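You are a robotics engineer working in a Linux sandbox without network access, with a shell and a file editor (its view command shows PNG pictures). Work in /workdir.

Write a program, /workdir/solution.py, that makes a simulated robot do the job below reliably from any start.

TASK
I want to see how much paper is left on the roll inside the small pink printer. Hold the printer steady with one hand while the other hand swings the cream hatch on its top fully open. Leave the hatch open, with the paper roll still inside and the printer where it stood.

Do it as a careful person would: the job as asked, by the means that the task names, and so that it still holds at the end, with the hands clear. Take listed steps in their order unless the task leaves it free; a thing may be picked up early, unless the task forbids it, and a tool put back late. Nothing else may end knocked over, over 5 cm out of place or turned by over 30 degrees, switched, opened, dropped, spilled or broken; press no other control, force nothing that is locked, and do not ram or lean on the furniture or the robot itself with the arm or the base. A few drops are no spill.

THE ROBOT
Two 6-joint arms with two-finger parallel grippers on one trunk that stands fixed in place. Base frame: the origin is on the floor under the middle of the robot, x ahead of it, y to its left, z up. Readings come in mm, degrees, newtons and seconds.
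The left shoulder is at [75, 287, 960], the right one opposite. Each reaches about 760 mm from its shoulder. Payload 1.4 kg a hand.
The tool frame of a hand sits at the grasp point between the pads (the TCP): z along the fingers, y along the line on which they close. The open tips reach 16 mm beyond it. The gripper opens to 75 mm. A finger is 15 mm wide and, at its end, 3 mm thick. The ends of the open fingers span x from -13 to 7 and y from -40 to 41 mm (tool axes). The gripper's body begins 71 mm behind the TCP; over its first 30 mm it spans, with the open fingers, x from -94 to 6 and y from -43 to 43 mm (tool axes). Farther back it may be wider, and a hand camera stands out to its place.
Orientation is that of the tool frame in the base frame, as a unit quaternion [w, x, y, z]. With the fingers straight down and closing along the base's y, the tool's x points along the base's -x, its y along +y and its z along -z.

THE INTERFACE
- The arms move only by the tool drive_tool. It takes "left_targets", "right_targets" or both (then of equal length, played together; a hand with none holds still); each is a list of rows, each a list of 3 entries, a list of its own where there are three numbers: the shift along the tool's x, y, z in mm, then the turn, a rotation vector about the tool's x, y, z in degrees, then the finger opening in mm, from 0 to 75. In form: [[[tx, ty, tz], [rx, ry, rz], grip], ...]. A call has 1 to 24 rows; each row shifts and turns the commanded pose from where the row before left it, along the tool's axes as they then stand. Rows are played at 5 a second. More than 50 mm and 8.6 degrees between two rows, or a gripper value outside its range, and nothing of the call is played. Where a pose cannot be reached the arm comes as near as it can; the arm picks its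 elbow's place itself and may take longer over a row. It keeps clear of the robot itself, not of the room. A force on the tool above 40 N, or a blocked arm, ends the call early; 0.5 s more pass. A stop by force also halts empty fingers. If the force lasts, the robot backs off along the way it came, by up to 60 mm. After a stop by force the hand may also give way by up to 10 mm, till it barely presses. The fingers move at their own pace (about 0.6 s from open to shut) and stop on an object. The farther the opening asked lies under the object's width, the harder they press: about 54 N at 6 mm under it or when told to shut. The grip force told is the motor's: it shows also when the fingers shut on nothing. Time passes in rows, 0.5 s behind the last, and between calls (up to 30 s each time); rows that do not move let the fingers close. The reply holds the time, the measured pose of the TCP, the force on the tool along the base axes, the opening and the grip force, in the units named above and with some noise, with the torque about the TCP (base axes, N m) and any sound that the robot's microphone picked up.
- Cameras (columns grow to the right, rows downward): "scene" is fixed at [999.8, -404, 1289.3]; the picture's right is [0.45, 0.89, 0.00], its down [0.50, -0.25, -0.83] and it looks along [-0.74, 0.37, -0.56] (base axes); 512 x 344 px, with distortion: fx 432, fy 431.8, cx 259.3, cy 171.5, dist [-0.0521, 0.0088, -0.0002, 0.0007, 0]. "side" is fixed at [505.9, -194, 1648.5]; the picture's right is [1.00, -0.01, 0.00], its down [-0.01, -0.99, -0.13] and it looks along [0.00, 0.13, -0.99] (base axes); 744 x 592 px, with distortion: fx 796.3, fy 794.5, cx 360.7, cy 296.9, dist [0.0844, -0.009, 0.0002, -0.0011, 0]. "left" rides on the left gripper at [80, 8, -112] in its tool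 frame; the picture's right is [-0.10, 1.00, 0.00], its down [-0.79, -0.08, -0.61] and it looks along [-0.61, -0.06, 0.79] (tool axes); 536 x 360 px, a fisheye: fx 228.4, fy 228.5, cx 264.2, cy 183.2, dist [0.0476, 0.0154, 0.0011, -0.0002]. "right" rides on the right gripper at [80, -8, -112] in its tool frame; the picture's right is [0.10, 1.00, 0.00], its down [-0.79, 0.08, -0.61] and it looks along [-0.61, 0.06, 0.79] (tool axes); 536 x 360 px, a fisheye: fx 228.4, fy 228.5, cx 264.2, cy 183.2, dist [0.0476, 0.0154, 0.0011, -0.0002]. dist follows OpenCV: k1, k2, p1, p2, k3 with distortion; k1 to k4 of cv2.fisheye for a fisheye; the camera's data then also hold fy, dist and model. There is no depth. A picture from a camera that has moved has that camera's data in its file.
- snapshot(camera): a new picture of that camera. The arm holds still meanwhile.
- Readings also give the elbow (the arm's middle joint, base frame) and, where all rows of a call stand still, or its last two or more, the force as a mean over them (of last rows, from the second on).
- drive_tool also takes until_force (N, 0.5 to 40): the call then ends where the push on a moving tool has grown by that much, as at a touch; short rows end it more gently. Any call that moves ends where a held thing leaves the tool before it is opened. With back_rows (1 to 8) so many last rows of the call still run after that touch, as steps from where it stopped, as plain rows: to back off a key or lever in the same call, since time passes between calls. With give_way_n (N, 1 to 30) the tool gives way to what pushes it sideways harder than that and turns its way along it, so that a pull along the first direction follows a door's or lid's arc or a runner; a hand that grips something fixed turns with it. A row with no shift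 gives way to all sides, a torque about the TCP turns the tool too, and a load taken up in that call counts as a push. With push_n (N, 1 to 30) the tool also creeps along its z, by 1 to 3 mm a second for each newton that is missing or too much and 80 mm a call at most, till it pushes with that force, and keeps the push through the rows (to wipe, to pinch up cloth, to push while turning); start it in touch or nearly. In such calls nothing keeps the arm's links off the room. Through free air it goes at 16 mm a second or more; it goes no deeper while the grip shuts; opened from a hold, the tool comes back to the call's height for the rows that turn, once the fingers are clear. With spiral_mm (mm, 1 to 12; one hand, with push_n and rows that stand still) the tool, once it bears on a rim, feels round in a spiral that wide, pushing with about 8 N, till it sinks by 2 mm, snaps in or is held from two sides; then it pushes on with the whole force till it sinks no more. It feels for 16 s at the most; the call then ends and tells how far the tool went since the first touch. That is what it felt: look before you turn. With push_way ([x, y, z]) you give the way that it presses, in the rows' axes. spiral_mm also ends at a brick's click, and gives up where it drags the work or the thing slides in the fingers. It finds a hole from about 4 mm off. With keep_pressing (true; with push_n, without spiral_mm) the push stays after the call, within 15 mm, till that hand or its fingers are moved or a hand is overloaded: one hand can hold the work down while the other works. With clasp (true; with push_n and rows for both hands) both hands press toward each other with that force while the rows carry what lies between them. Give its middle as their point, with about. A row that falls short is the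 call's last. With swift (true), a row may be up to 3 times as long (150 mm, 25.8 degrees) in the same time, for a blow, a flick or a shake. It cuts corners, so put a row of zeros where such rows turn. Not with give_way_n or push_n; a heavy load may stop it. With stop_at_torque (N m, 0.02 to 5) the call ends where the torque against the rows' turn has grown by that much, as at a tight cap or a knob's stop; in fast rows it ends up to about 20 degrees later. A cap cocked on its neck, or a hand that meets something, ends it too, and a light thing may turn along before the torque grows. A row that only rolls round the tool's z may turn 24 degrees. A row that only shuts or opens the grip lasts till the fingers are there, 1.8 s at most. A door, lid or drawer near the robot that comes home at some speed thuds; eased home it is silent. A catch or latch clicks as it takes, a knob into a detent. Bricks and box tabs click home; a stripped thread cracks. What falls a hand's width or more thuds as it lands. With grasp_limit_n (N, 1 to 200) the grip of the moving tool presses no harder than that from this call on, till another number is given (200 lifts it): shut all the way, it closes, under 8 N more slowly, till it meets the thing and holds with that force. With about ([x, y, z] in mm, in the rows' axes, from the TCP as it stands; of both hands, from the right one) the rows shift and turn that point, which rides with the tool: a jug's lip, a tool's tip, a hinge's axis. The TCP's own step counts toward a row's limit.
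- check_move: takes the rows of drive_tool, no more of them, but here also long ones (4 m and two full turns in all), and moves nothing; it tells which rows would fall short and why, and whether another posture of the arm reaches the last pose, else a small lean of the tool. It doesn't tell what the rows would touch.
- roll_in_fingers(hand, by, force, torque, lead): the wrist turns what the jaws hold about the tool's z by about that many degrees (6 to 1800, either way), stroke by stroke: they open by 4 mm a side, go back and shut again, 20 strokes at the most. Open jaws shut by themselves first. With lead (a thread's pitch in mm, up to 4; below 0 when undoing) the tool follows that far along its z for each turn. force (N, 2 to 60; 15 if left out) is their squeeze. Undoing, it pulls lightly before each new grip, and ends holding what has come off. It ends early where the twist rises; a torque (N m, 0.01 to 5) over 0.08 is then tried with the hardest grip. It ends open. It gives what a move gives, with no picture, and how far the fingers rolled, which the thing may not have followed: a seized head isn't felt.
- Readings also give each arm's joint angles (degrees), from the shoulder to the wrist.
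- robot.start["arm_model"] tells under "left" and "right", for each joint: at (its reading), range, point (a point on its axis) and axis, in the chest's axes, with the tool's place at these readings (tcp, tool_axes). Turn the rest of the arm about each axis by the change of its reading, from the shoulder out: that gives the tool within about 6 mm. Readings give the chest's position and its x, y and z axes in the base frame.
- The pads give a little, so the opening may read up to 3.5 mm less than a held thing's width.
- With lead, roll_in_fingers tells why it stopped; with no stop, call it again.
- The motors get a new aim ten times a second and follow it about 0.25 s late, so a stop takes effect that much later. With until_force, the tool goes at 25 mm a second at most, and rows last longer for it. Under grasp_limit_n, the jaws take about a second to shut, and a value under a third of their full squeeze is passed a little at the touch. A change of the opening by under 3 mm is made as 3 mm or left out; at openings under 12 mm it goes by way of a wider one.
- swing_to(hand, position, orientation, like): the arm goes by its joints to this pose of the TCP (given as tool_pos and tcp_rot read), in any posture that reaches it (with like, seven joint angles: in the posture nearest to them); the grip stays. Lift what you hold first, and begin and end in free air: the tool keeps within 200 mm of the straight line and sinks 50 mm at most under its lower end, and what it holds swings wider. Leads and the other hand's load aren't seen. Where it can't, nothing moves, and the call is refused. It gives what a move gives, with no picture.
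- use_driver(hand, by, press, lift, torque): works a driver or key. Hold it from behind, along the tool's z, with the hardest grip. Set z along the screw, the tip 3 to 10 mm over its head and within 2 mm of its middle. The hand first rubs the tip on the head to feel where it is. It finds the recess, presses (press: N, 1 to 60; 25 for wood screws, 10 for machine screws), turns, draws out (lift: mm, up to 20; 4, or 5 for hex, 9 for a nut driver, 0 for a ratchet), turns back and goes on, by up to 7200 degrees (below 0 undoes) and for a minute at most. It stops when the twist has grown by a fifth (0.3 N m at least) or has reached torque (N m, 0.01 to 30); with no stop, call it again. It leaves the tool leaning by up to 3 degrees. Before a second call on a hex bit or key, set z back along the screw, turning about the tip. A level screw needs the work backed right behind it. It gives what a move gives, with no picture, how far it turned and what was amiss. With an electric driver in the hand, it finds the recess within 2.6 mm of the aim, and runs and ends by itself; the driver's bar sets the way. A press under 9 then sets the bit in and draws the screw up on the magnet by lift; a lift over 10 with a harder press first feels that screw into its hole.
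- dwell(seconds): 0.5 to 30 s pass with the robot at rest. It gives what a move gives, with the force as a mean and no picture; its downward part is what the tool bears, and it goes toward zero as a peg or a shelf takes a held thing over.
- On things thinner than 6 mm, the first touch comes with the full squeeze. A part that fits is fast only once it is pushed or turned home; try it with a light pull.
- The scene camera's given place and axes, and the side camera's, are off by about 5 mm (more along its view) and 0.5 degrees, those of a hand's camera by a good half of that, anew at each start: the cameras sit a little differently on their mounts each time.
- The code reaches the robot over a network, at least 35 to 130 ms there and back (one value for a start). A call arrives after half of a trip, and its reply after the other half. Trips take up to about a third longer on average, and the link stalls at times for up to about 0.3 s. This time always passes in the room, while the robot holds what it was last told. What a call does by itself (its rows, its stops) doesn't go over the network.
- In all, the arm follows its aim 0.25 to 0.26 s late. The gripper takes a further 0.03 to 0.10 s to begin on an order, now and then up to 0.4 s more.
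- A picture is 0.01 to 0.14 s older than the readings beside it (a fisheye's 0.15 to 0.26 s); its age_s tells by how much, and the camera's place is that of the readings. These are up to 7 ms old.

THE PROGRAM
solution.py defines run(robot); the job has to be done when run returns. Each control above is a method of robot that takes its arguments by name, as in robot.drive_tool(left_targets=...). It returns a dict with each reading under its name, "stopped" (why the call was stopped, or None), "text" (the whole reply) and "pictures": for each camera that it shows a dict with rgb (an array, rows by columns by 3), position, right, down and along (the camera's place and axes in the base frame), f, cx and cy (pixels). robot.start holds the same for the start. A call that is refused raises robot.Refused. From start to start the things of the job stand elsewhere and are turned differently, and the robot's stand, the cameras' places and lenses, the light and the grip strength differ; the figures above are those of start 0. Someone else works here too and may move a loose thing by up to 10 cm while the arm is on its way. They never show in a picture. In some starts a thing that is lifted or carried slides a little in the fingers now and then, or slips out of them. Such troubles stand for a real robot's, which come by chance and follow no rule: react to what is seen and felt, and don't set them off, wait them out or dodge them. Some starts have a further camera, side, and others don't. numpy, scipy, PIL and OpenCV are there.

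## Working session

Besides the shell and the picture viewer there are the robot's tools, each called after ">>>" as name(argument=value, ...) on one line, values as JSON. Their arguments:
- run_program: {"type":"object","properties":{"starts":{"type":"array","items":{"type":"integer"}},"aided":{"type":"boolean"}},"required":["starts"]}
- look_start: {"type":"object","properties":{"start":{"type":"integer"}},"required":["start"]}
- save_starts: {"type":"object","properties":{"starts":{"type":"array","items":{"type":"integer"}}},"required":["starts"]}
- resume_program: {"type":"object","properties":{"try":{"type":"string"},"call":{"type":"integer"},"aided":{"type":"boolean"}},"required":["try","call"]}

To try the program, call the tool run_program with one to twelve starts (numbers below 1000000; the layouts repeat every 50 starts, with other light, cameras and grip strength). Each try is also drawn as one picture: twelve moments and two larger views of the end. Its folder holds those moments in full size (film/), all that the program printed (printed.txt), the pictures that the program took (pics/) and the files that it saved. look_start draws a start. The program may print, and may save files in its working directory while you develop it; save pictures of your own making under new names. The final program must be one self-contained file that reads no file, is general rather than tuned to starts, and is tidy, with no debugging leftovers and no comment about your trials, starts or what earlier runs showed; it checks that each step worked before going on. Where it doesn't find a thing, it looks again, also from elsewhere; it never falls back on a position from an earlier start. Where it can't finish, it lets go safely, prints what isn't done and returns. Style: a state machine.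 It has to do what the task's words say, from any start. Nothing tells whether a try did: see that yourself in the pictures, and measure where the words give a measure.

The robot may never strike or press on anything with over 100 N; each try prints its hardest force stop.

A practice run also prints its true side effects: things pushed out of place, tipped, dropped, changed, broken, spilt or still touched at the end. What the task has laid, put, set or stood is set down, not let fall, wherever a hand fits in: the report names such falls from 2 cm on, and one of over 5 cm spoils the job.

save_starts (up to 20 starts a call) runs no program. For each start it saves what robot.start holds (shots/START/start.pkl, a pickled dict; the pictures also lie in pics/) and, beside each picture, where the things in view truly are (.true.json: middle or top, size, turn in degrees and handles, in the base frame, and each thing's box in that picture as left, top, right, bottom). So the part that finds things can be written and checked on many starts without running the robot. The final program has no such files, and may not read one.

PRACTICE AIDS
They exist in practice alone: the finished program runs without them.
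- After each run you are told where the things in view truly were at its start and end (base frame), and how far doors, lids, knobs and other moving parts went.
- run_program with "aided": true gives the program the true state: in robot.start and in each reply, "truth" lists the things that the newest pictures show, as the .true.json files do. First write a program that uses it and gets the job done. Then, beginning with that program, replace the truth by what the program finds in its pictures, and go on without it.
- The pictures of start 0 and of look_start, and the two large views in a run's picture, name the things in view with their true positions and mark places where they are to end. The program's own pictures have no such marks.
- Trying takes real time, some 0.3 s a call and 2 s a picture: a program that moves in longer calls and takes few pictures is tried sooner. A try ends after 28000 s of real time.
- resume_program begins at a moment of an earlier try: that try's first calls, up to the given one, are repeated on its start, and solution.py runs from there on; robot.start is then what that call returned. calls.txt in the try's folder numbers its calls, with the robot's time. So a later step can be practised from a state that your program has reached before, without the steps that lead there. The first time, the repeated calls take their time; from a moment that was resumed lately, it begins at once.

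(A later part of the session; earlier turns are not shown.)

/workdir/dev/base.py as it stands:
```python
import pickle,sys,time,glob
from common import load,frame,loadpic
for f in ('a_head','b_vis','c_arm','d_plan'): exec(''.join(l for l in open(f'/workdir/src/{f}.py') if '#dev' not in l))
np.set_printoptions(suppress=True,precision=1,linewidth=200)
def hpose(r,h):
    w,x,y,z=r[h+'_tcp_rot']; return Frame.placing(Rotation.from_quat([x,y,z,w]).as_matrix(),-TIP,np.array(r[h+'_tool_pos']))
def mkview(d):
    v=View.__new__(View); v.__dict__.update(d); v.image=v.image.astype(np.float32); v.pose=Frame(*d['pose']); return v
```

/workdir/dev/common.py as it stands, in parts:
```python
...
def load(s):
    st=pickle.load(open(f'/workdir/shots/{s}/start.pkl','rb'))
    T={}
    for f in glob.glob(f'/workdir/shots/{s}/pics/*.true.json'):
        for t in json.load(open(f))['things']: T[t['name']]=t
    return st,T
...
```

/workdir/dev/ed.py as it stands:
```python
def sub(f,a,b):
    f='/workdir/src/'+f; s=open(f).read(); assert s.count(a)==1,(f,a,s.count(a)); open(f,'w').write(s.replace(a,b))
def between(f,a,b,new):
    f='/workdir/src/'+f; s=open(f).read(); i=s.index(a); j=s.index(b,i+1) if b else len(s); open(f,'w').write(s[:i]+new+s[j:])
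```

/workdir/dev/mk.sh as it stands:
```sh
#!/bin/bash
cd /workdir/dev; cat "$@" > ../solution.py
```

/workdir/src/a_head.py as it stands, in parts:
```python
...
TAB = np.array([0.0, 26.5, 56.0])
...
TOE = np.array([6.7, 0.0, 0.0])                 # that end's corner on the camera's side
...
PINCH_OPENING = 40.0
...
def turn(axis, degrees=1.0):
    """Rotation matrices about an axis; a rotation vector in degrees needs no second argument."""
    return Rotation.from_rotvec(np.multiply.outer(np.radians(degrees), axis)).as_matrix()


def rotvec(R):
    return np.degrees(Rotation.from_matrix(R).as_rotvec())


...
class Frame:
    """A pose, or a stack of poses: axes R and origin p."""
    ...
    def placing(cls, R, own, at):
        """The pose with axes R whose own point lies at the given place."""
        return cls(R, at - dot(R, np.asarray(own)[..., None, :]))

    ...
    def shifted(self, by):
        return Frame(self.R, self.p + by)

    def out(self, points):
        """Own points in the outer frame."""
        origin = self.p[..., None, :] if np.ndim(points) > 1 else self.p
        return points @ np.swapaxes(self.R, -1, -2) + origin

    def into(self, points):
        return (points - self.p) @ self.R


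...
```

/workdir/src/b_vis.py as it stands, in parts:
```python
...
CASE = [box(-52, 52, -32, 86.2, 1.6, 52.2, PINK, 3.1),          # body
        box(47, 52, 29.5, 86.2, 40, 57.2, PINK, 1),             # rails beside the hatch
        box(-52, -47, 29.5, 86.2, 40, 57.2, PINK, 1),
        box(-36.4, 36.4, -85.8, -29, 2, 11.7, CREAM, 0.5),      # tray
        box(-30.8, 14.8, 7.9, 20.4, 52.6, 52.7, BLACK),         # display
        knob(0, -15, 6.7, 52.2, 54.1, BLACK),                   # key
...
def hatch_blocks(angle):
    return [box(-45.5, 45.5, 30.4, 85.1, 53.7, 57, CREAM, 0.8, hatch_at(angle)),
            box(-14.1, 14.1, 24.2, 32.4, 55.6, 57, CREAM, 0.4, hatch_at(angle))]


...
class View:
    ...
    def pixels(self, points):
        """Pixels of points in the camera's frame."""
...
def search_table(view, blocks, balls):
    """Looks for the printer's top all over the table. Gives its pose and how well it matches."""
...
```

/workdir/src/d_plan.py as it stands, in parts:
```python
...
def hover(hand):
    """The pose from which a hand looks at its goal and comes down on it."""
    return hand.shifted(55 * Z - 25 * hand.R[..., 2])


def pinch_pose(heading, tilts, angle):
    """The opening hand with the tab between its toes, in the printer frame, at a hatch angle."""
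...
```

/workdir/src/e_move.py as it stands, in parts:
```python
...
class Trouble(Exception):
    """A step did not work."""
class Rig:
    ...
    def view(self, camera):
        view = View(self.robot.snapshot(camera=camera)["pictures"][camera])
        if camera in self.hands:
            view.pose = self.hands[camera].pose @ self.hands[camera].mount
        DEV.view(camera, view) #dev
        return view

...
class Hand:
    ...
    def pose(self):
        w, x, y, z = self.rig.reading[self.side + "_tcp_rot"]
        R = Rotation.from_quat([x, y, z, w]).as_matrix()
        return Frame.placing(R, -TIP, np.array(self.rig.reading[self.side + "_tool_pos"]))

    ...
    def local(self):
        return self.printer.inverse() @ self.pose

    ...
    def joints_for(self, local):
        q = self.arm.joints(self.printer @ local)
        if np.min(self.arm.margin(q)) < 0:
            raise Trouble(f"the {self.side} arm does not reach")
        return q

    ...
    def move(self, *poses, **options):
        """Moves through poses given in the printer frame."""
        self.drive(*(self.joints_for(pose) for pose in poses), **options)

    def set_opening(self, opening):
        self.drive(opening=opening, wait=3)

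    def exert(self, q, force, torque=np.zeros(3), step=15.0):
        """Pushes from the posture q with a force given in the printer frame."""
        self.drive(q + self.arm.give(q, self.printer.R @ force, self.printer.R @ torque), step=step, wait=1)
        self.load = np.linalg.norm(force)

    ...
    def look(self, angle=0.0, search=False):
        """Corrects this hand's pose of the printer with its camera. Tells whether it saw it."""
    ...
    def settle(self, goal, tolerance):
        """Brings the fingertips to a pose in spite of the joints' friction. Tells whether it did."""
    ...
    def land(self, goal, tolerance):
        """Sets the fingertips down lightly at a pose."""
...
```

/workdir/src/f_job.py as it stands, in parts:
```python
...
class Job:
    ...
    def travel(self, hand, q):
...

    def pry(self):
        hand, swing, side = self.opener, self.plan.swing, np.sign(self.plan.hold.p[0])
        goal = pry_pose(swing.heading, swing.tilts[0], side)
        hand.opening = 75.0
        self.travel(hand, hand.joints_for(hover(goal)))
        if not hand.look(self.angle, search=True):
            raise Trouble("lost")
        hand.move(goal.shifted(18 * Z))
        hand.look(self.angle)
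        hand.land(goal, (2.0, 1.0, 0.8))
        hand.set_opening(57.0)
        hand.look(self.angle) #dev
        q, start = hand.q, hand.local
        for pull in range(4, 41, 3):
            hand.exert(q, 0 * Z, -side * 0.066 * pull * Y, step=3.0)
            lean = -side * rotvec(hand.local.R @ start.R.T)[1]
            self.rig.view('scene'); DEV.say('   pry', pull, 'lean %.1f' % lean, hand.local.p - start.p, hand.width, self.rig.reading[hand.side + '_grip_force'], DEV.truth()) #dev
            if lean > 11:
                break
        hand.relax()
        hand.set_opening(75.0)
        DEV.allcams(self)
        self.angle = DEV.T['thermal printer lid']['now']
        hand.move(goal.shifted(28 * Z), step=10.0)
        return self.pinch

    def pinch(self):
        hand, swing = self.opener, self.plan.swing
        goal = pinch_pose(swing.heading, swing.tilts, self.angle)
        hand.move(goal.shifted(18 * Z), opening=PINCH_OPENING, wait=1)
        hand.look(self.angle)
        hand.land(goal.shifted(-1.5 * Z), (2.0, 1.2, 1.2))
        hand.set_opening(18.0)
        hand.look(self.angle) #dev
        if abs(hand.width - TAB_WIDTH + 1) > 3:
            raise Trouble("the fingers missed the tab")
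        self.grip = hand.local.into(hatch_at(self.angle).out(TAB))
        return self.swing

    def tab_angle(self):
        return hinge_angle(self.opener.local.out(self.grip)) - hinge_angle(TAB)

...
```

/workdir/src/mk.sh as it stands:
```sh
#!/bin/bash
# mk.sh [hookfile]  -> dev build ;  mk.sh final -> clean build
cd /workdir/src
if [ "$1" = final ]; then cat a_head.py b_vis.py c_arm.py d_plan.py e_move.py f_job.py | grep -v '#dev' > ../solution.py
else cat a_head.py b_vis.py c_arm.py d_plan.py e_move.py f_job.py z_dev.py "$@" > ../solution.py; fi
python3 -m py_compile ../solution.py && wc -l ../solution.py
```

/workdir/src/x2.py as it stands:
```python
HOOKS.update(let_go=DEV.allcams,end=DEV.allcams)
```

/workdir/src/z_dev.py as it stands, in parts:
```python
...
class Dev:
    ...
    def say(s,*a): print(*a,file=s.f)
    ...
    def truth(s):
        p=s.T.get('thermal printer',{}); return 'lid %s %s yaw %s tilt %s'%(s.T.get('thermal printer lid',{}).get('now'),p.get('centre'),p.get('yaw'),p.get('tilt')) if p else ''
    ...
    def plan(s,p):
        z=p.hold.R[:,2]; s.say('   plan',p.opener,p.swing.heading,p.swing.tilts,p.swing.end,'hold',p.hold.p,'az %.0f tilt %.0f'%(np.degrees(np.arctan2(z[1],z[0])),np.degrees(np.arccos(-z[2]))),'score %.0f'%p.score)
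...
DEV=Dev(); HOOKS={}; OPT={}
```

```bash
cd /workdir; cat runs/009_start3/log.txt runs/009_start11/log.txt | grep -v routes | sed 's/  */ /g; s/\.0,/,/g' | cut -c1-230
```

```text
STATE find
STATE choose
 plan right -90 (43, 43) 105.0 hold [40.6 7.7 54.2] az 180 tilt 58 score 54
STATE hold
 #6 look left ['0.85', '0.83'] shift [ -8.9 -12. -0.6] rot [-8.3 1.4 -4.8] tip [ 70.8 15.7 129.2] toe [ 70.2 22.3 130.2] lid -0.0 [609, 58, 778.0] yaw 105.0 tilt 0
 #8 look left ['0.91'] shift [ 2.9 2.7 -3.1] rot [-0.5 0.1 0. ] tip [38.8 5.2 80.2] toe [38.7 11.9 80.4] lid -0.0 [609, 58, 778.0] yaw 105.0 tilt 0
 settle [-2.1 -4.7 5.4] [-1.2 0.4 -0.1] [ 0. 1.1 0.3 -0.3 -0.1 0.3]
 settle [-0. 0.9 -3.6] [-0.1 0.1 0.1] [ 0. 0.9 -0.3 0.7 -0. 0.5]
 settle [-0.3 1.9 -0.3] [0.2 0.1 0.2] [ 0.1 1.3 -1.4 1.5 -0. 0.9]
 settle [ 0.4 0.2 -0.5] [ 0.3 -0.2 -0.4] [ 0.1 0.6 0.2 -0.4 0. 0.1]
 #14 look left ['0.25', '0.91'] shift [ 4.9 2.6 -7.6] rot [ 0.1 -1. 0.4] tip [38.7 4.8 53.3] toe [38.7 11.5 53.3] lid -0.0 [609, 58, 778.0] yaw 105.0 tilt 0
STATE pry
 #16 look right ['0.91', '0.91'] shift [ -2.2 -15.7 -0.6] rot [-0.5 -0.2 -0.3] tip [-19.2 53.3 128.1] toe [-18.9 58.3 123.7] lid -0.0 [609, 58, 778.0] yaw 105.0 tilt 0
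 #18 look right ['0.86'] shift [-1.8 -2.2 2.2] rot [-1. -0.2 -0. ] tip [-16.4 25.7 70.2] toe [-16.1 30.7 65.8] lid -0.0 [609, 58, 778.0] yaw 105.0 tilt 0
 settle [ 1.6 -6. 8.5] [-1.1 -0.2 -0. ] [-0.2 0.2 1.3 -1. 0.3 -0.2]
 settle [-1. 1. -6.2] [ 0.1 0.3 -0.1] [-0.2 -0. 0.4 0.1 0.6 -0.2]
 settle [-0.8 1.5 -6.2] [ 0.2 -0.1 0.2] [-0.2 -0.2 -0.6 1.1 0.3 -0.1]
 settle [-0.1 0.8 -0.7] [0.5 0.1 0.1] [-0.1 -0.6 0.3 0. 0.2 -0. ]
 settle [ 0.7 -1.4 4.7] [-0.2 -0.2 0.2] [-0.1 -0.4 0.9 -0.5 -0.1 0.1]
 settle [-0.2 1. -1.2] [ 0. -0.1 -0.1] [-0.1 -0.2 0.2 -0. -0.1 -0. ]
 settle [ 0.6 1.1 -0.5] [ 0. -0.1 -0.1] [-0.2 0. -0.3 0.3 -0.1 -0.2]
 #27 look right ['0.80'] shift [ 1. 1.6 -1.1] rot [0.4 0.1 0.1] tip [-19.2 19.7 54.7] toe [-18.8 24.6 50.1] lid -0.0 [609, 58, 779.0] yaw 105.0 tilt 0
 pry 4 lean 0.3 [ 0.6 0.1 -0. ] 65.6 51.9 lid -0.0 [609, 58, 778.0] yaw 105.0 tilt 0
 pry 7 lean 0.4 [ 0.5 0. -0.1] 65.6 52.3 lid 0.0 [609, 58, 778.0] yaw 105.0 tilt 0
 pry 10 lean 0.4 [1.8 0.2 0.1] 65.6 51.9 lid 0.0 [609, 58, 778.0] yaw 105.0 tilt 0
 pry 13 lean 0.5 [2.4 0.1 0.3] 65.6 52.2 lid 0.0 [609, 58, 778.0] yaw 105.0 tilt 0
 pry 16 lean 0.6 [ 1.8 -0.1 0.4] 65.6 51.9 lid 0.0 [609, 58, 778.0] yaw 105.0 tilt 0
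 pry 19 lean 0.7 [2.7 0. 0.5] 65.6 52.1 lid 0.1 [609, 58, 778.0] yaw 105.0 tilt 0
 pry 22 lean 0.8 [ 2. -0.2 0.8] 65.6 52.4 lid 0.1 [609, 58, 778.0] yaw 105.0 tilt 0
 pry 25 lean 0.9 [ 2.3 -0.1 0.4] 65.6 52.9 lid 0.2 [609, 58, 778.0] yaw 105.0 tilt 0
 pry 28 lean 1.2 [ 3.6 -0. 0.8] 65.6 52.1 lid 0.2 [609, 58, 778.0] yaw 105.0 tilt 0
 pry 31 lean 1.6 [4.4 0.1 1.4] 65.6 52.1 lid 0.2 [609, 58, 778.0] yaw 105.0 tilt 0
 pry 34 lean 2.6 [ 4.5 -0.1 1.7] 65.8 52.2 lid 0.1 [609, 58, 778.0] yaw 105.0 tilt 0
 pry 37 lean 3.4 [ 4.6 -0.4 2.3] 65.8 52.9 lid 0.1 [609, 58, 778.0] yaw 105.0 tilt 0
 !! #52 ['stopped in row 3 (right hand): the held thing left the tool; the commanded pose is now the measured one']
Traceback (most recent call last):
 File "solution.py", line 957, in run
 state = state()
 File "solution.py", line 874, in pry
 hand.exert(q, 0 * Z, -side * 0.066 * pull * Y, step=3.0)
 ~~~~~~~~~~^^^^^^^^^^^^^^^^^^^^^^^^^^^^^^^^^^^^^^^^^^^^^^
 File "solution.py", line 758, in exert
 self.drive(q + self.arm.give(q, self.printer.R @ force, self.printer.R @ torque), step=step, wait=1)
 ~~~~~~~~~~^^^^^^^^^^^^^^^^^^^^^^^^^^^^^^^^^^^^^^^^^^^^^^^^^^^^^^^^^^^^^^^^^^^^^^^^^^^^^^^^^^^^^^^^^^
 File "solution.py", line 746, in drive
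 self.rig.play(self, rows[first:first + 24])
 ~~~~~~~~~~~~~^^^^^^^^^^^^^^^^^^^^^^^^^^^^^^
 File "solution.py", line 675, in play
 raise Trouble(reason)
<run_path>.Trouble: stopped in row 3 (right hand): the held thing left the tool; the commanded pose is now the measured one

clock 47.7 calls 52
STATE find
STATE choose
 plan right 90 (36, 44) 105.0 hold [-39.1 10.5 54.4] az -12 tilt 68 score 51
STATE hold
 #6 look left ['0.89', '0.85'] shift [ 0.6 -0.4 5.6] rot [-2.1 -0.3 1.1] tip [-60.4 16.3 116.5] toe [-58.9 22.8 116.7] lid -0.0 [500, -41, 778.0] yaw -32.0 tilt 0
 #8 look left ['0.91'] shift [-0.5 1.1 -0.3] rot [-0.3 -0.3 0.2] tip [-40.2 12.5 74.5] toe [-38.8 19. 74.6] lid -0.0 [500, -41, 778.0] yaw -32.0 tilt 0
 settle [ 0.1 -0.6 -1.6] [0.2 0.6 0. ] [-0.4 0.7 -0.3 -1.1 0.3 -0.6]
 settle [-0.2 -0.8 1.1] [-0.2 -0.4 0.2] [-0.2 0.7 -0.5 -0.5 -0. -0.4]
 #12 look left ['0.22', '0.83'] shift [ -6.1 -1.3 -12.8] rot [-0.2 2.2 -0.6] tip [-39.5 8.7 53.7] toe [-38.1 15.3 53.7] lid -0.0 [500, -41, 778.0] yaw -32.0 tilt 0
STATE pry
 #14 look right ['0.90', '0.90'] shift [ 2.9 1.7 -5.5] rot [-2.8 -0.9 0.4] tip [ 18.1 5.6 133.7] toe [ 17.6 0.3 129.5] lid -0.0 [500, -41, 778.0] yaw -32.0 tilt 0
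 #16 look right ['0.78'] shift [0.7 2.2 1.7] rot [ 0. 0.1 -0.2] tip [18.6 22.6 71.6] toe [18.3 17.2 67.7] lid -0.0 [500, -41, 778.0] yaw -32.0 tilt 0
 settle [0.8 0.8 1.3] [ 0.1 -0. 0.2] [ 0.4 0.7 -0.5 -0.5 -0.4 0.2]
 settle [2.9 4.8 5.6] [ 0.9 -0.5 0.3] [ 0.4 0.6 0.6 -0.5 -0.6 0.4]
 settle [2. 3.7 3.1] [ 0.7 -0.7 -0.2] [ 0.3 0.8 0.7 0.3 -0.3 0.2]
 settle [0.2 1. 0.9] [ 0.2 -0.2 -0.2] [ 0.2 0.9 0.6 0.7 -0.1 0.1]
 #22 look right ['0.75'] shift [-1.7 0.9 0.3] rot [-0.1 -0.1 -0. ] tip [19.2 29. 53.6] toe [18.9 23.6 49.6] lid -0.0 [500, -41, 779.0] yaw -32.0 tilt 0
 pry 4 lean 0.2 [ 0.5 -0. 0.2] 65.7 48.8 lid -0.0 [500, -41, 778.0] yaw -32.0 tilt 0
 pry 7 lean 0.3 [ 0.1 -0. 0.2] 65.7 49.1 lid -0.0 [500, -41, 778.0] yaw -32.0 tilt 0
 pry 10 lean 0.3 [-0. -0.2 0.2] 65.7 48.9 lid 0.0 [500, -41, 778.0] yaw -32.0 tilt 0
 pry 13 lean 0.3 [-0.3 -0.1 0.1] 65.7 48.9 lid 0.0 [500, -41, 778.0] yaw -32.0 tilt 0
 pry 16 lean 0.4 [-0.5 -0.2 0.1] 65.7 49.3 lid 0.0 [500, -41, 778.0] yaw -32.0 tilt 0
 pry 19 lean 0.5 [-1. -0.4 -0.2] 65.8 48.9 lid 0.1 [500, -41, 778.0] yaw -32.0 tilt 0
 pry 22 lean 0.7 [-0.9 -0.6 -0.2] 65.8 49.3 lid 0.1 [500, -41, 778.0] yaw -32.0 tilt 0
 pry 25 lean 0.7 [-0.9 -0.8 -0.3] 65.8 49.0 lid 0.2 [500, -41, 778.0] yaw -32.0 tilt 0
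 pry 28 lean 0.9 [-2.1 -0.7 -0.2] 65.8 49.0 lid 0.2 [500, -41, 778.0] yaw -32.0 tilt 0
 pry 31 lean 1.2 [-2.6 -1. 0. ] 65.8 48.6 lid 0.2 [500, -41, 778.0] yaw -32.0 tilt 0
 pry 34 lean 1.8 [-3. -1.3 -0.2] 65.8 49.0 lid 0.2 [500, -41, 778.0] yaw -32.0 tilt 0
 !! #45 ['stopped in row 3 (right hand): the held thing left the tool; the commanded pose is now the measured one']
Traceback (most recent call last):
 File "solution.py", line 957, in run
 state = state()
 File "solution.py", line 874, in pry
 hand.exert(q, 0 * Z, -side * 0.066 * pull * Y, step=3.0)
 ~~~~~~~~~~^^^^^^^^^^^^^^^^^^^^^^^^^^^^^^^^^^^^^^^^^^^^^^
 File "solution.py", line 758, in exert
 self.drive(q + self.arm.give(q, self.printer.R @ force, self.printer.R @ torque), step=step, wait=1)
 ~~~~~~~~~~^^^^^^^^^^^^^^^^^^^^^^^^^^^^^^^^^^^^^^^^^^^^^^^^^^^^^^^^^^^^^^^^^^^^^^^^^^^^^^^^^^^^^^^^^^
 File "solution.py", line 746, in drive
 self.rig.play(self, rows[first:first + 24])
 ~~~~~~~~~~~~~^^^^^^^^^^^^^^^^^^^^^^^^^^^^^^
 File "solution.py", line 675, in play
 raise Trouble(reason)
<run_path>.Trouble: stopped in row 3 (right hand): the held thing left the tool; the commanded pose is now the measured one

clock 46.6 calls 45
```

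```bash
cd /workdir/dev; python3 - <<'E'
from ed import *
between('f_job.py','    def pry(','    def pinch(','''    def pry(self):
        hand, swing = self.opener, self.plan.swing
        ramp = OPT.get('ramp', 30)
        t = ramp if swing.heading > 0 else 90 - ramp
        goal = pinch_pose(swing.heading, (t, t), 0.0)
        goal = goal.shifted((OPT.get('toe', 21.3) - goal.out(TOE)[1]) * Y)
        hand.opening = PINCH_OPENING
        self.travel(hand, hand.joints_for(hover(goal)))
        if not hand.look(self.angle, search=True):
            raise Trouble("lost")
        hand.move(goal.shifted(18 * Z))
        hand.look(self.angle)
        hand.land(goal, (2.0, 0.6, 0.6))
        hand.look(self.angle)
        hand.settle(goal, (2.0, 0.6, 0.6))
        hand.exert(hand.q, -2 * Z)
        hand.set_opening(18.0)
        hand.look(self.angle) #dev
        q, start = hand.q, hand.local
        self.grip = start.into(TAB)
        pivot = start.out(TOE) + 4 * Z
        for rock in range(0, 31, 3):
            hand.exert(hand.joints_for(Frame.placing(turn(X, rock), pivot, pivot) @ start), 5 * Z)
            self.rig.view('scene'); DEV.say('   pry', rock, 'got %.1f' % rotvec(hand.local.R @ start.R.T)[0], hand.local.out(self.grip), hand.width, DEV.truth()) #dev
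            if self.tab_angle() > 10:
                break
            if rock % 6 == 0: hand.look(0.); start = start
        return self.swing

''')
sub('f_job.py',"            if rock % 6 == 0: hand.look(0.); start = start\n","            if rock % 6 == 0: keep = hand.printer; hand.look(0.); hand.printer = keep\n")
E
cat > lg.sh <<'E'
#!/bin/bash
for r in "$@"; do echo "== $r"; grep -v -e routes ${NOS:+-e settle} /workdir/runs/$r/log.txt | grep -v -e '^ *~' -e '^ *\^' | sed 's/  */ /g; s/\.0,/,/g' | cut -c1-230; done
E
cd ../src; ./mk.sh x2.py
```

```text
1014 ../solution.py
```

>>> run_program(starts=[3,11], aided=true)

```text
start 3: the program ran to its end; ended at 53 s after 61 calls; force stops 0; side effects: printer is still touched; printer lid is still touched; picture: runs/010_start3/film.png
truly, at the start (base frame, mm): thermal printer middle [609.0, 58.0, 778.0], turned 105.0 degrees; thermal printer lid middle [554.0, 43.0, 805.0], turned to -0.0 degrees (shut 0.0, open 105.0); thermal printer power switch middle [621.0, 81.0, 805.0], slid to 0.0 (shut 0.0, open 10.0); print key middle [624.0, 62.0, 802.0], slid to -0.0 (shut 0.0, open 2.0); thermal printer design dial middle [629.0, 34.0, 807.0], turned to -0.0 degrees (shut -45.0, open 45.0)
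truly, at the end (base frame, mm): thermal printer middle [609.0, 58.0, 779.0], turned 105.0 degrees; thermal printer lid middle [554.0, 44.0, 805.0], turned to 0.5 degrees (shut 0.0, open 105.0); thermal printer power switch middle [621.0, 81.0, 805.0], slid to 0.0 (shut 0.0, open 10.0); print key middle [624.0, 62.0, 803.0], slid to -0.0 (shut 0.0, open 2.0); thermal printer design dial middle [629.0, 34.0, 808.0], turned to -0.0 degrees (shut -45.0, open 45.0); purple pen cap middle [751.0, -12.0, 755.0], turned 32.0 degrees; purple-ink brush pen middle [778.0, 142.0, 761.0], turned -1.0 degrees; pencil middle [760.0, -100.0, 754.0], turned -12.0 degrees; october page middle [805.0, 229.0, 757.0], turned to -0.0 degrees (shut 0.0, open 178.0); blank page middle [805.0, 229.0, 756.0], turned to -0.0 degrees (shut 0.0, open 178.0); bullet journal middle [805.0, 230.0, 753.0], turned -90.0 degrees; striped planet sticker middle [721.0, 329.0, 766.0], turned -90.0 degrees; magenta gel pen cap middle [858.0, 103.0, 885.0], turned 67.0 degrees; magenta gel pen middle [868.0, 104.0, 827.0], turned 67.0 degrees; slim teal star sticker middle [740.0, 342.0, 766.0], turned -90.0 degrees; coral sunburst sticker middle [719.0, 355.0, 766.0], turned -90.0 degrees
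truly, parts that move: thermal printer lid turns from 0 (shut) to 105 (open) degrees: -0 at the start, -0 to 0.5 on the way, 0.5 at the end; thermal printer power switch slides from 0 (shut) to 10 (open) mm: 0 at the start, 0 to 0 on the way, 0 at the end; print key slides from 0 (shut) to 2 (open) mm: -0 at the start, -0 to -0 on the way, -0 at the end; thermal printer design dial turns from -45 (shut) to 45 (open) degrees: -0 at the start, -0 to -0 on the way, -0 at the end; october page turns from 0 (shut) to 178 (open) degrees: -0 at the start, -0 to -0 on the way, -0 at the end; blank page turns from 0 (shut) to 178 (open) degrees: -0 at the start, -0 to -0 on the way, -0 at the end

start 11: the program ran to its end; ended at 54 s after 59 calls; force stops 0; side effects: printer is still touched; picture: runs/010_start11/film.png
truly, at the start (base frame, mm): thermal printer middle [500.0, -41.0, 778.0], turned -32.0 degrees; thermal printer lid middle [530.0, 7.0, 805.0], turned to -0.0 degrees (shut 0.0, open 105.0); thermal printer design dial middle [470.0, -37.0, 807.0], turned to -0.0 degrees (shut -45.0, open 45.0); print key middle [492.0, -54.0, 802.0], slid to -0.0 (shut 0.0, open 2.0); thermal printer power switch middle [507.0, -65.0, 805.0], slid to 0.0 (shut 0.0, open 10.0)
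truly, at the end (base frame, mm): thermal printer middle [500.0, -41.0, 778.0], turned -32.0 degrees; thermal printer lid middle [530.0, 7.0, 805.0], turned to -0.0 degrees (shut 0.0, open 105.0); thermal printer design dial middle [470.0, -37.0, 807.0], turned to 0.0 degrees (shut -45.0, open 45.0); print key middle [492.0, -54.0, 802.0], slid to -0.0 (shut 0.0, open 2.0); thermal printer power switch middle [507.0, -65.0, 805.0], slid to 0.0 (shut 0.0, open 10.0); purple pen cap middle [751.0, -12.0, 755.0], turned 32.0 degrees; pencil middle [760.0, -100.0, 754.0], turned -12.0 degrees; purple-ink brush pen middle [778.0, 142.0, 761.0], turned -1.0 degrees; magenta gel pen cap middle [858.0, 103.0, 885.0], turned 67.0 degrees; black fineliner cap middle [869.0, 79.0, 879.0], turned 64.0 degrees; magenta gel pen middle [868.0, 104.0, 827.0], turned 67.0 degrees; black fineliner middle [876.0, 86.0, 824.0], turned 64.0 degrees; blue fineliner cap middle [893.0, 68.0, 879.0], turned 82.0 degrees; october page middle [805.0, 229.0, 757.0], turned to -0.0 degrees (shut 0.0, open 178.0); blank page middle [805.0, 229.0, 756.0], turned to -0.0 degrees (shut 0.0, open 178.0); blue fineliner middle [894.0, 77.0, 824.0], turned 82.0 degrees
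truly, parts that move: thermal printer lid turns from 0 (shut) to 105 (open) degrees: -0 at the start, -0 to 0.4 on the way, -0 at the end; thermal printer design dial turns from -45 (shut) to 45 (open) degrees: -0 at the start, -0 to -0 on the way, 0 at the end; print key slides from 0 (shut) to 2 (open) mm: -0 at the start, -0 to -0 on the way, -0 at the end; thermal printer power switch slides from 0 (shut) to 10 (open) mm: 0 at the start, 0 to 0 on the way, 0 at the end; october page turns from 0 (shut) to 178 (open) degrees: -0 at the start, -0 to -0 on the way, -0 at the end; blank page turns from 0 (shut) to 178 (open) degrees: -0 at the start, -0 to -0 on the way, -0 at the end
```

```bash
cd /workdir; NOS=1 dev/lg.sh 010_start3 010_start11
```

```text
== 010_start3
STATE find
STATE choose
 plan right -90 (43, 43) 105.0 hold [40.6 7.7 54.2] az 180 tilt 58 score 54
STATE hold
 #6 look left ['0.84', '0.82'] shift [ -9.1 -12.2 -1.1] rot [-8.4 1.3 -4.8] tip [ 70.9 16. 129.5] toe [ 70.3 22.6 130.4] lid -0.0 [609, 58, 778.0] yaw 105.0 tilt 0
 #8 look left ['0.87'] shift [ 3.6 1.9 -2.8] rot [-0.6 0.3 0.1] tip [38.5 4.7 80.4] toe [38.5 11.4 80.5] lid -0.0 [609, 58, 778.0] yaw 105.0 tilt 0
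 #20 look left ['0.24', '0.91'] shift [ 4. 3.5 -7.3] rot [ 0.2 -1.2 0.5] tip [39. 4.6 53.3] toe [39. 11.3 53.4] lid -0.0 [609, 58, 778.0] yaw 105.0 tilt 0
STATE pry
 #22 look right ['0.80', '0.79'] shift [ -1.1 -16.2 0.5] rot [-0.9 -0.3 -0.4] tip [ 0.5 60.1 123.7] toe [ 0.4 63.6 117.9] lid -0.0 [609, 58, 778.0] yaw 105.0 tilt 0
 #24 look right ['0.62', '0.61'] shift [-0.4 -2.9 2. ] rot [-0.5 -0.3 0.2] tip [ 2.2 24.2 77.1] toe [ 2.2 27.7 71.3] lid -0.0 [609, 58, 778.0] yaw 105.0 tilt 0
 #35 look right ['0.64', '0.62'] shift [-1.4 3.6 -0.5] rot [1. 0.2 0.1] tip [ 1.1 14.9 57.5] toe [ 1.1 18.1 51.6] lid -0.0 [609, 58, 778.0] yaw 105.0 tilt 0
 #41 look right ['0.61', '0.61'] shift [ 0.7 0. -1.6] rot [ 0.7 0.8 -1.1] tip [ 0.3 18.1 58.2] toe [ 0.4 21.3 52.4] lid 0.0 [609, 58, 778.0] yaw 105.0 tilt 0
 pry 0 got -0.5 [-0.7 24.6 58.9] 27.0 lid 0.0 [609, 58, 779.0] yaw 105.0 tilt 0
 #44 look right ['0.66', '0.61'] shift [-0.9 -2.1 2.3] rot [ 0.2 -0.7 0.5] tip [ 0.5 18.3 59. ] toe [ 0.5 21.4 53.1] lid 0.0 [609, 58, 779.0] yaw 105.0 tilt 0
 pry 3 got 1.7 [-0.8 24.7 58.9] 27.0 lid 0.1 [609, 58, 779.0] yaw 105.0 tilt 0
 pry 6 got 4.6 [-0.8 24.8 59. ] 27.0 lid 0.2 [609, 58, 779.0] yaw 105.0 tilt 0
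 #49 look right ['0.80'] shift [ 1. -4.3 0.8] rot [-0.4 -0.9 1. ] tip [-1.5 20.5 59.7] toe [-1.4 24.2 54.2] lid 0.2 [609, 58, 779.0] yaw 105.0 tilt 0
 pry 9 got 7.7 [-1.1 24.7 59.3] 27.0 lid 0.2 [609, 58, 779.0] yaw 105.0 tilt 0
 pry 12 got 10.7 [-0.9 25.1 59.3] 27.0 lid 0.3 [609, 58, 779.0] yaw 105.0 tilt 0
 #54 look right ['0.68', '0.68'] shift [-0.4 -1.6 2.7] rot [-2.2 -0.7 0.7] tip [-0.2 17.8 56.9] toe [-0.2 22.3 51.9] lid 0.3 [609, 58, 779.0] yaw 105.0 tilt 0
 pry 15 got 14.1 [-0.3 25.4 59.6] 27.0 lid 0.4 [609, 58, 779.0] yaw 105.0 tilt 0
 pry 18 got 17.0 [-1. 25.1 59.8] 27.0 lid 0.4 [609, 58, 779.0] yaw 105.0 tilt 0
 #59 look right ['0.81'] shift [-0.6 -1.5 2.3] rot [-1.6 -0.6 0.6] tip [-0.1 17.7 56.9] toe [-0.1 22.7 52.4] lid 0.4 [609, 58, 779.0] yaw 105.0 tilt 0
 pry 21 got 20.2 [-1. 25.4 59.6] 27.0 lid 0.5 [609, 58, 779.0] yaw 105.0 tilt 0
Traceback (most recent call last):
 File "solution.py", line 960, in run
 state = state()
 File "solution.py", line 882, in pry
 hand.exert(hand.joints_for(Frame.placing(turn(X, rock), pivot, pivot) @ start), 5 * Z)
 File "solution.py", line 725, in joints_for
 raise Trouble(f"the {self.side} arm does not reach")
<run_path>.Trouble: the right arm does not reach

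clock 53.0 calls 61
== 010_start11
STATE find
STATE choose
 plan right 90 (36, 44) 105.0 hold [-39.1 10.5 54.4] az -12 tilt 68 score 51
STATE hold
 #6 look left ['0.88', '0.87'] shift [ 0.7 -0.4 5.7] rot [-2.1 -0.2 1.4] tip [-61. 18.4 117.4] toe [-59.5 24.9 117.6] lid -0.0 [500, -41, 778.0] yaw -32.0 tilt 0
 #8 look left ['0.93'] shift [-0.6 1.1 -0.2] rot [-0.2 -0. -0. ] tip [-39.7 11.9 74.3] toe [-38.3 18.4 74.4] lid -0.0 [500, -41, 778.0] yaw -32.0 tilt 0
 #12 look left ['0.13', '0.83'] shift [ -6.1 -0.9 -13.3] rot [-0.4 2.1 -0.5] tip [-39.2 8.2 53.7] toe [-37.8 14.8 53.7] lid -0.0 [500, -41, 778.0] yaw -32.0 tilt 0
STATE pry
 #14 look right ['0.89', '0.88'] shift [ 4.5 0.6 -4.1] rot [-2.8 -0.8 0.5] tip [ -3.8 7.3 136.5] toe [ -4. 1.6 132.9] lid -0.0 [500, -41, 778.0] yaw -32.0 tilt 0
 #16 look right ['0.85'] shift [-1.6 2.2 1.4] rot [-0. -0. 0.1] tip [ 1.8 21.3 75.7] toe [ 1.7 15.5 72.4] lid -0.0 [500, -41, 778.0] yaw -32.0 tilt 0
 #24 look right ['0.84'] shift [0.6 0.6 0.3] rot [ 0. -0. -0.4] tip [-0.6 26.1 55.5] toe [-0.6 20.3 52.1] lid -0.0 [500, -41, 778.0] yaw -32.0 tilt 0
 #33 look right ['0.85'] shift [ 1.1 -0.9 -0.1] rot [0.2 0. 0.1] tip [-0.1 27.7 55.5] toe [-0.1 21.9 52.1] lid -0.0 [500, -41, 778.0] yaw -32.0 tilt 0
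 pry 0 got 0.3 [-0.6 28. 57.3] 27.2 lid 0.0 [500, -41, 778.0] yaw -32.0 tilt 0
 #36 look right ['0.84'] shift [-0.6 1.5 1.3] rot [ 0.3 -0. 0.2] tip [-0.1 27.8 55.5] toe [-0.1 22. 52.1] lid 0.0 [500, -41, 778.0] yaw -32.0 tilt 0
 pry 3 got 2.7 [ 0.4 27.9 56.8] 27.2 lid 0.1 [500, -41, 778.0] yaw -32.0 tilt 0
 pry 6 got 5.8 [ 0.1 28.2 56.6] 27.2 lid 0.2 [500, -41, 778.0] yaw -32.0 tilt 0
 #41 look right ['0.84'] shift [0.1 1.8 0.2] rot [ 0.2 0. -0.2] tip [-0.1 27.7 56. ] toe [-0.1 22.3 52.1] lid 0.2 [500, -41, 778.0] yaw -32.0 tilt 0
 pry 9 got 8.7 [ 0.6 28.6 56.3] 27.2 lid 0.2 [500, -41, 778.0] yaw -32.0 tilt 0
 pry 12 got 11.9 [ 0. 29.3 56.2] 27.2 lid 0.3 [500, -41, 779.0] yaw -32.0 tilt 0
 #46 look right ['0.78'] shift [-0. 2.9 -0.7] rot [ 0.2 -0. -0.2] tip [-0. 27.7 56.6] toe [-0. 22.7 52.1] lid 0.3 [500, -41, 779.0] yaw -32.0 tilt 0
 pry 15 got 14.9 [ 0.7 29.4 56.3] 27.2 lid 0.3 [500, -41, 779.0] yaw -32.0 tilt 0
 pry 18 got 18.0 [ 0.9 29.6 55.7] 27.2 lid 0.4 [500, -41, 779.0] yaw -32.0 tilt 0
 #51 look right ['0.75'] shift [ 0.8 3.5 -1.6] rot [ 0.1 0.2 -0.7] tip [-0. 27.5 57.2] toe [ 0. 23. 52.2] lid 0.4 [500, -41, 779.0] yaw -32.0 tilt 0
 pry 21 got 21.0 [ 0.9 30. 55.4] 27.2 lid 0.4 [500, -41, 779.0] yaw -32.0 tilt 0
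 pry 24 got 24.0 [ 1.2 30.3 55.5] 27.0 lid 0.4 [500, -41, 779.0] yaw -32.0 tilt 0
 #56 look right ['0.52', '0.53'] shift [ 0.8 4.7 -2.3] rot [ 0.4 0.3 -0.7] tip [ 0.3 27. 57.8] toe [ 0.4 23. 52.4] lid 0.4 [500, -41, 779.0] yaw -32.0 tilt 0
 pry 27 got 26.8 [ 1.4 30.8 55.6] 27.0 lid 0.3 [500, -41, 779.0] yaw -32.0 tilt 0
 !! #59 ['stopped in row 2 (right hand): the held thing left the tool; the commanded pose is now the measured one']
Traceback (most recent call last):
 File "solution.py", line 960, in run
 state = state()
 File "solution.py", line 882, in pry
 hand.exert(hand.joints_for(Frame.placing(turn(X, rock), pivot, pivot) @ start), 5 * Z)
 File "solution.py", line 758, in exert
 self.drive(q + self.arm.give(q, self.printer.R @ force, self.printer.R @ torque), step=step, wait=1)
 File "solution.py", line 746, in drive
 self.rig.play(self, rows[first:first + 24])
 File "solution.py", line 675, in play
 raise Trouble(reason)
<run_path>.Trouble: stopped in row 2 (right hand): the held thing left the tool; the commanded pose is now the measured one

clock 53.5 calls 59
```

```bash
cd /workdir/dev; cat > t.py <<'E'
from base import *
ims=[]
for run,idx in (('010_start11',None),('010_start3',None)):
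    V=pickle.load(open(f'../runs/{run}/log.pkl','rb'))['views']
    v0=mkview([x for x in V if x['cam']=='scene'][0]['view']); pr,_=search_table(v0,CASE+hatch_blocks(0),np.zeros((0,4)))
    d=[x for x in V if x['cam']=='scene'][2]; v=mkview(d['view'])
    c=v.pixels(v.pose.into(pr.out(np.array([0,25,110.])))); S=4.2
    im=cv2.warpAffine((255*(v.image/255)**0.6).astype(np.uint8)[...,::-1],np.array([[S,0,450-c[0]*S],[0,S,400-c[1]*S]]),(900,800),flags=cv2.INTER_CUBIC)
    for k,part in enumerate(np.split(d['balls'],2)):
        m=np.zeros(im.shape[:2],np.uint8)
        for b in part:
            p=v.pose.into(pr.out(b[:3])); u=(v.pixels(p)-c)*S+[450,400]; cv2.circle(m,tuple(int(x) for x in u),int(b[3]*v.focal[0]/p[2]*S),255,-1)
        im[cv2.morphologyEx(m,cv2.MORPH_GRADIENT,np.ones((2,2)))>0]=[(0,255,0),(255,255,0)][k]
    ims.append(im)
cv2.imwrite('t.png',np.hstack(ims))
E
python3 t.py
```

```text
(no output)
```

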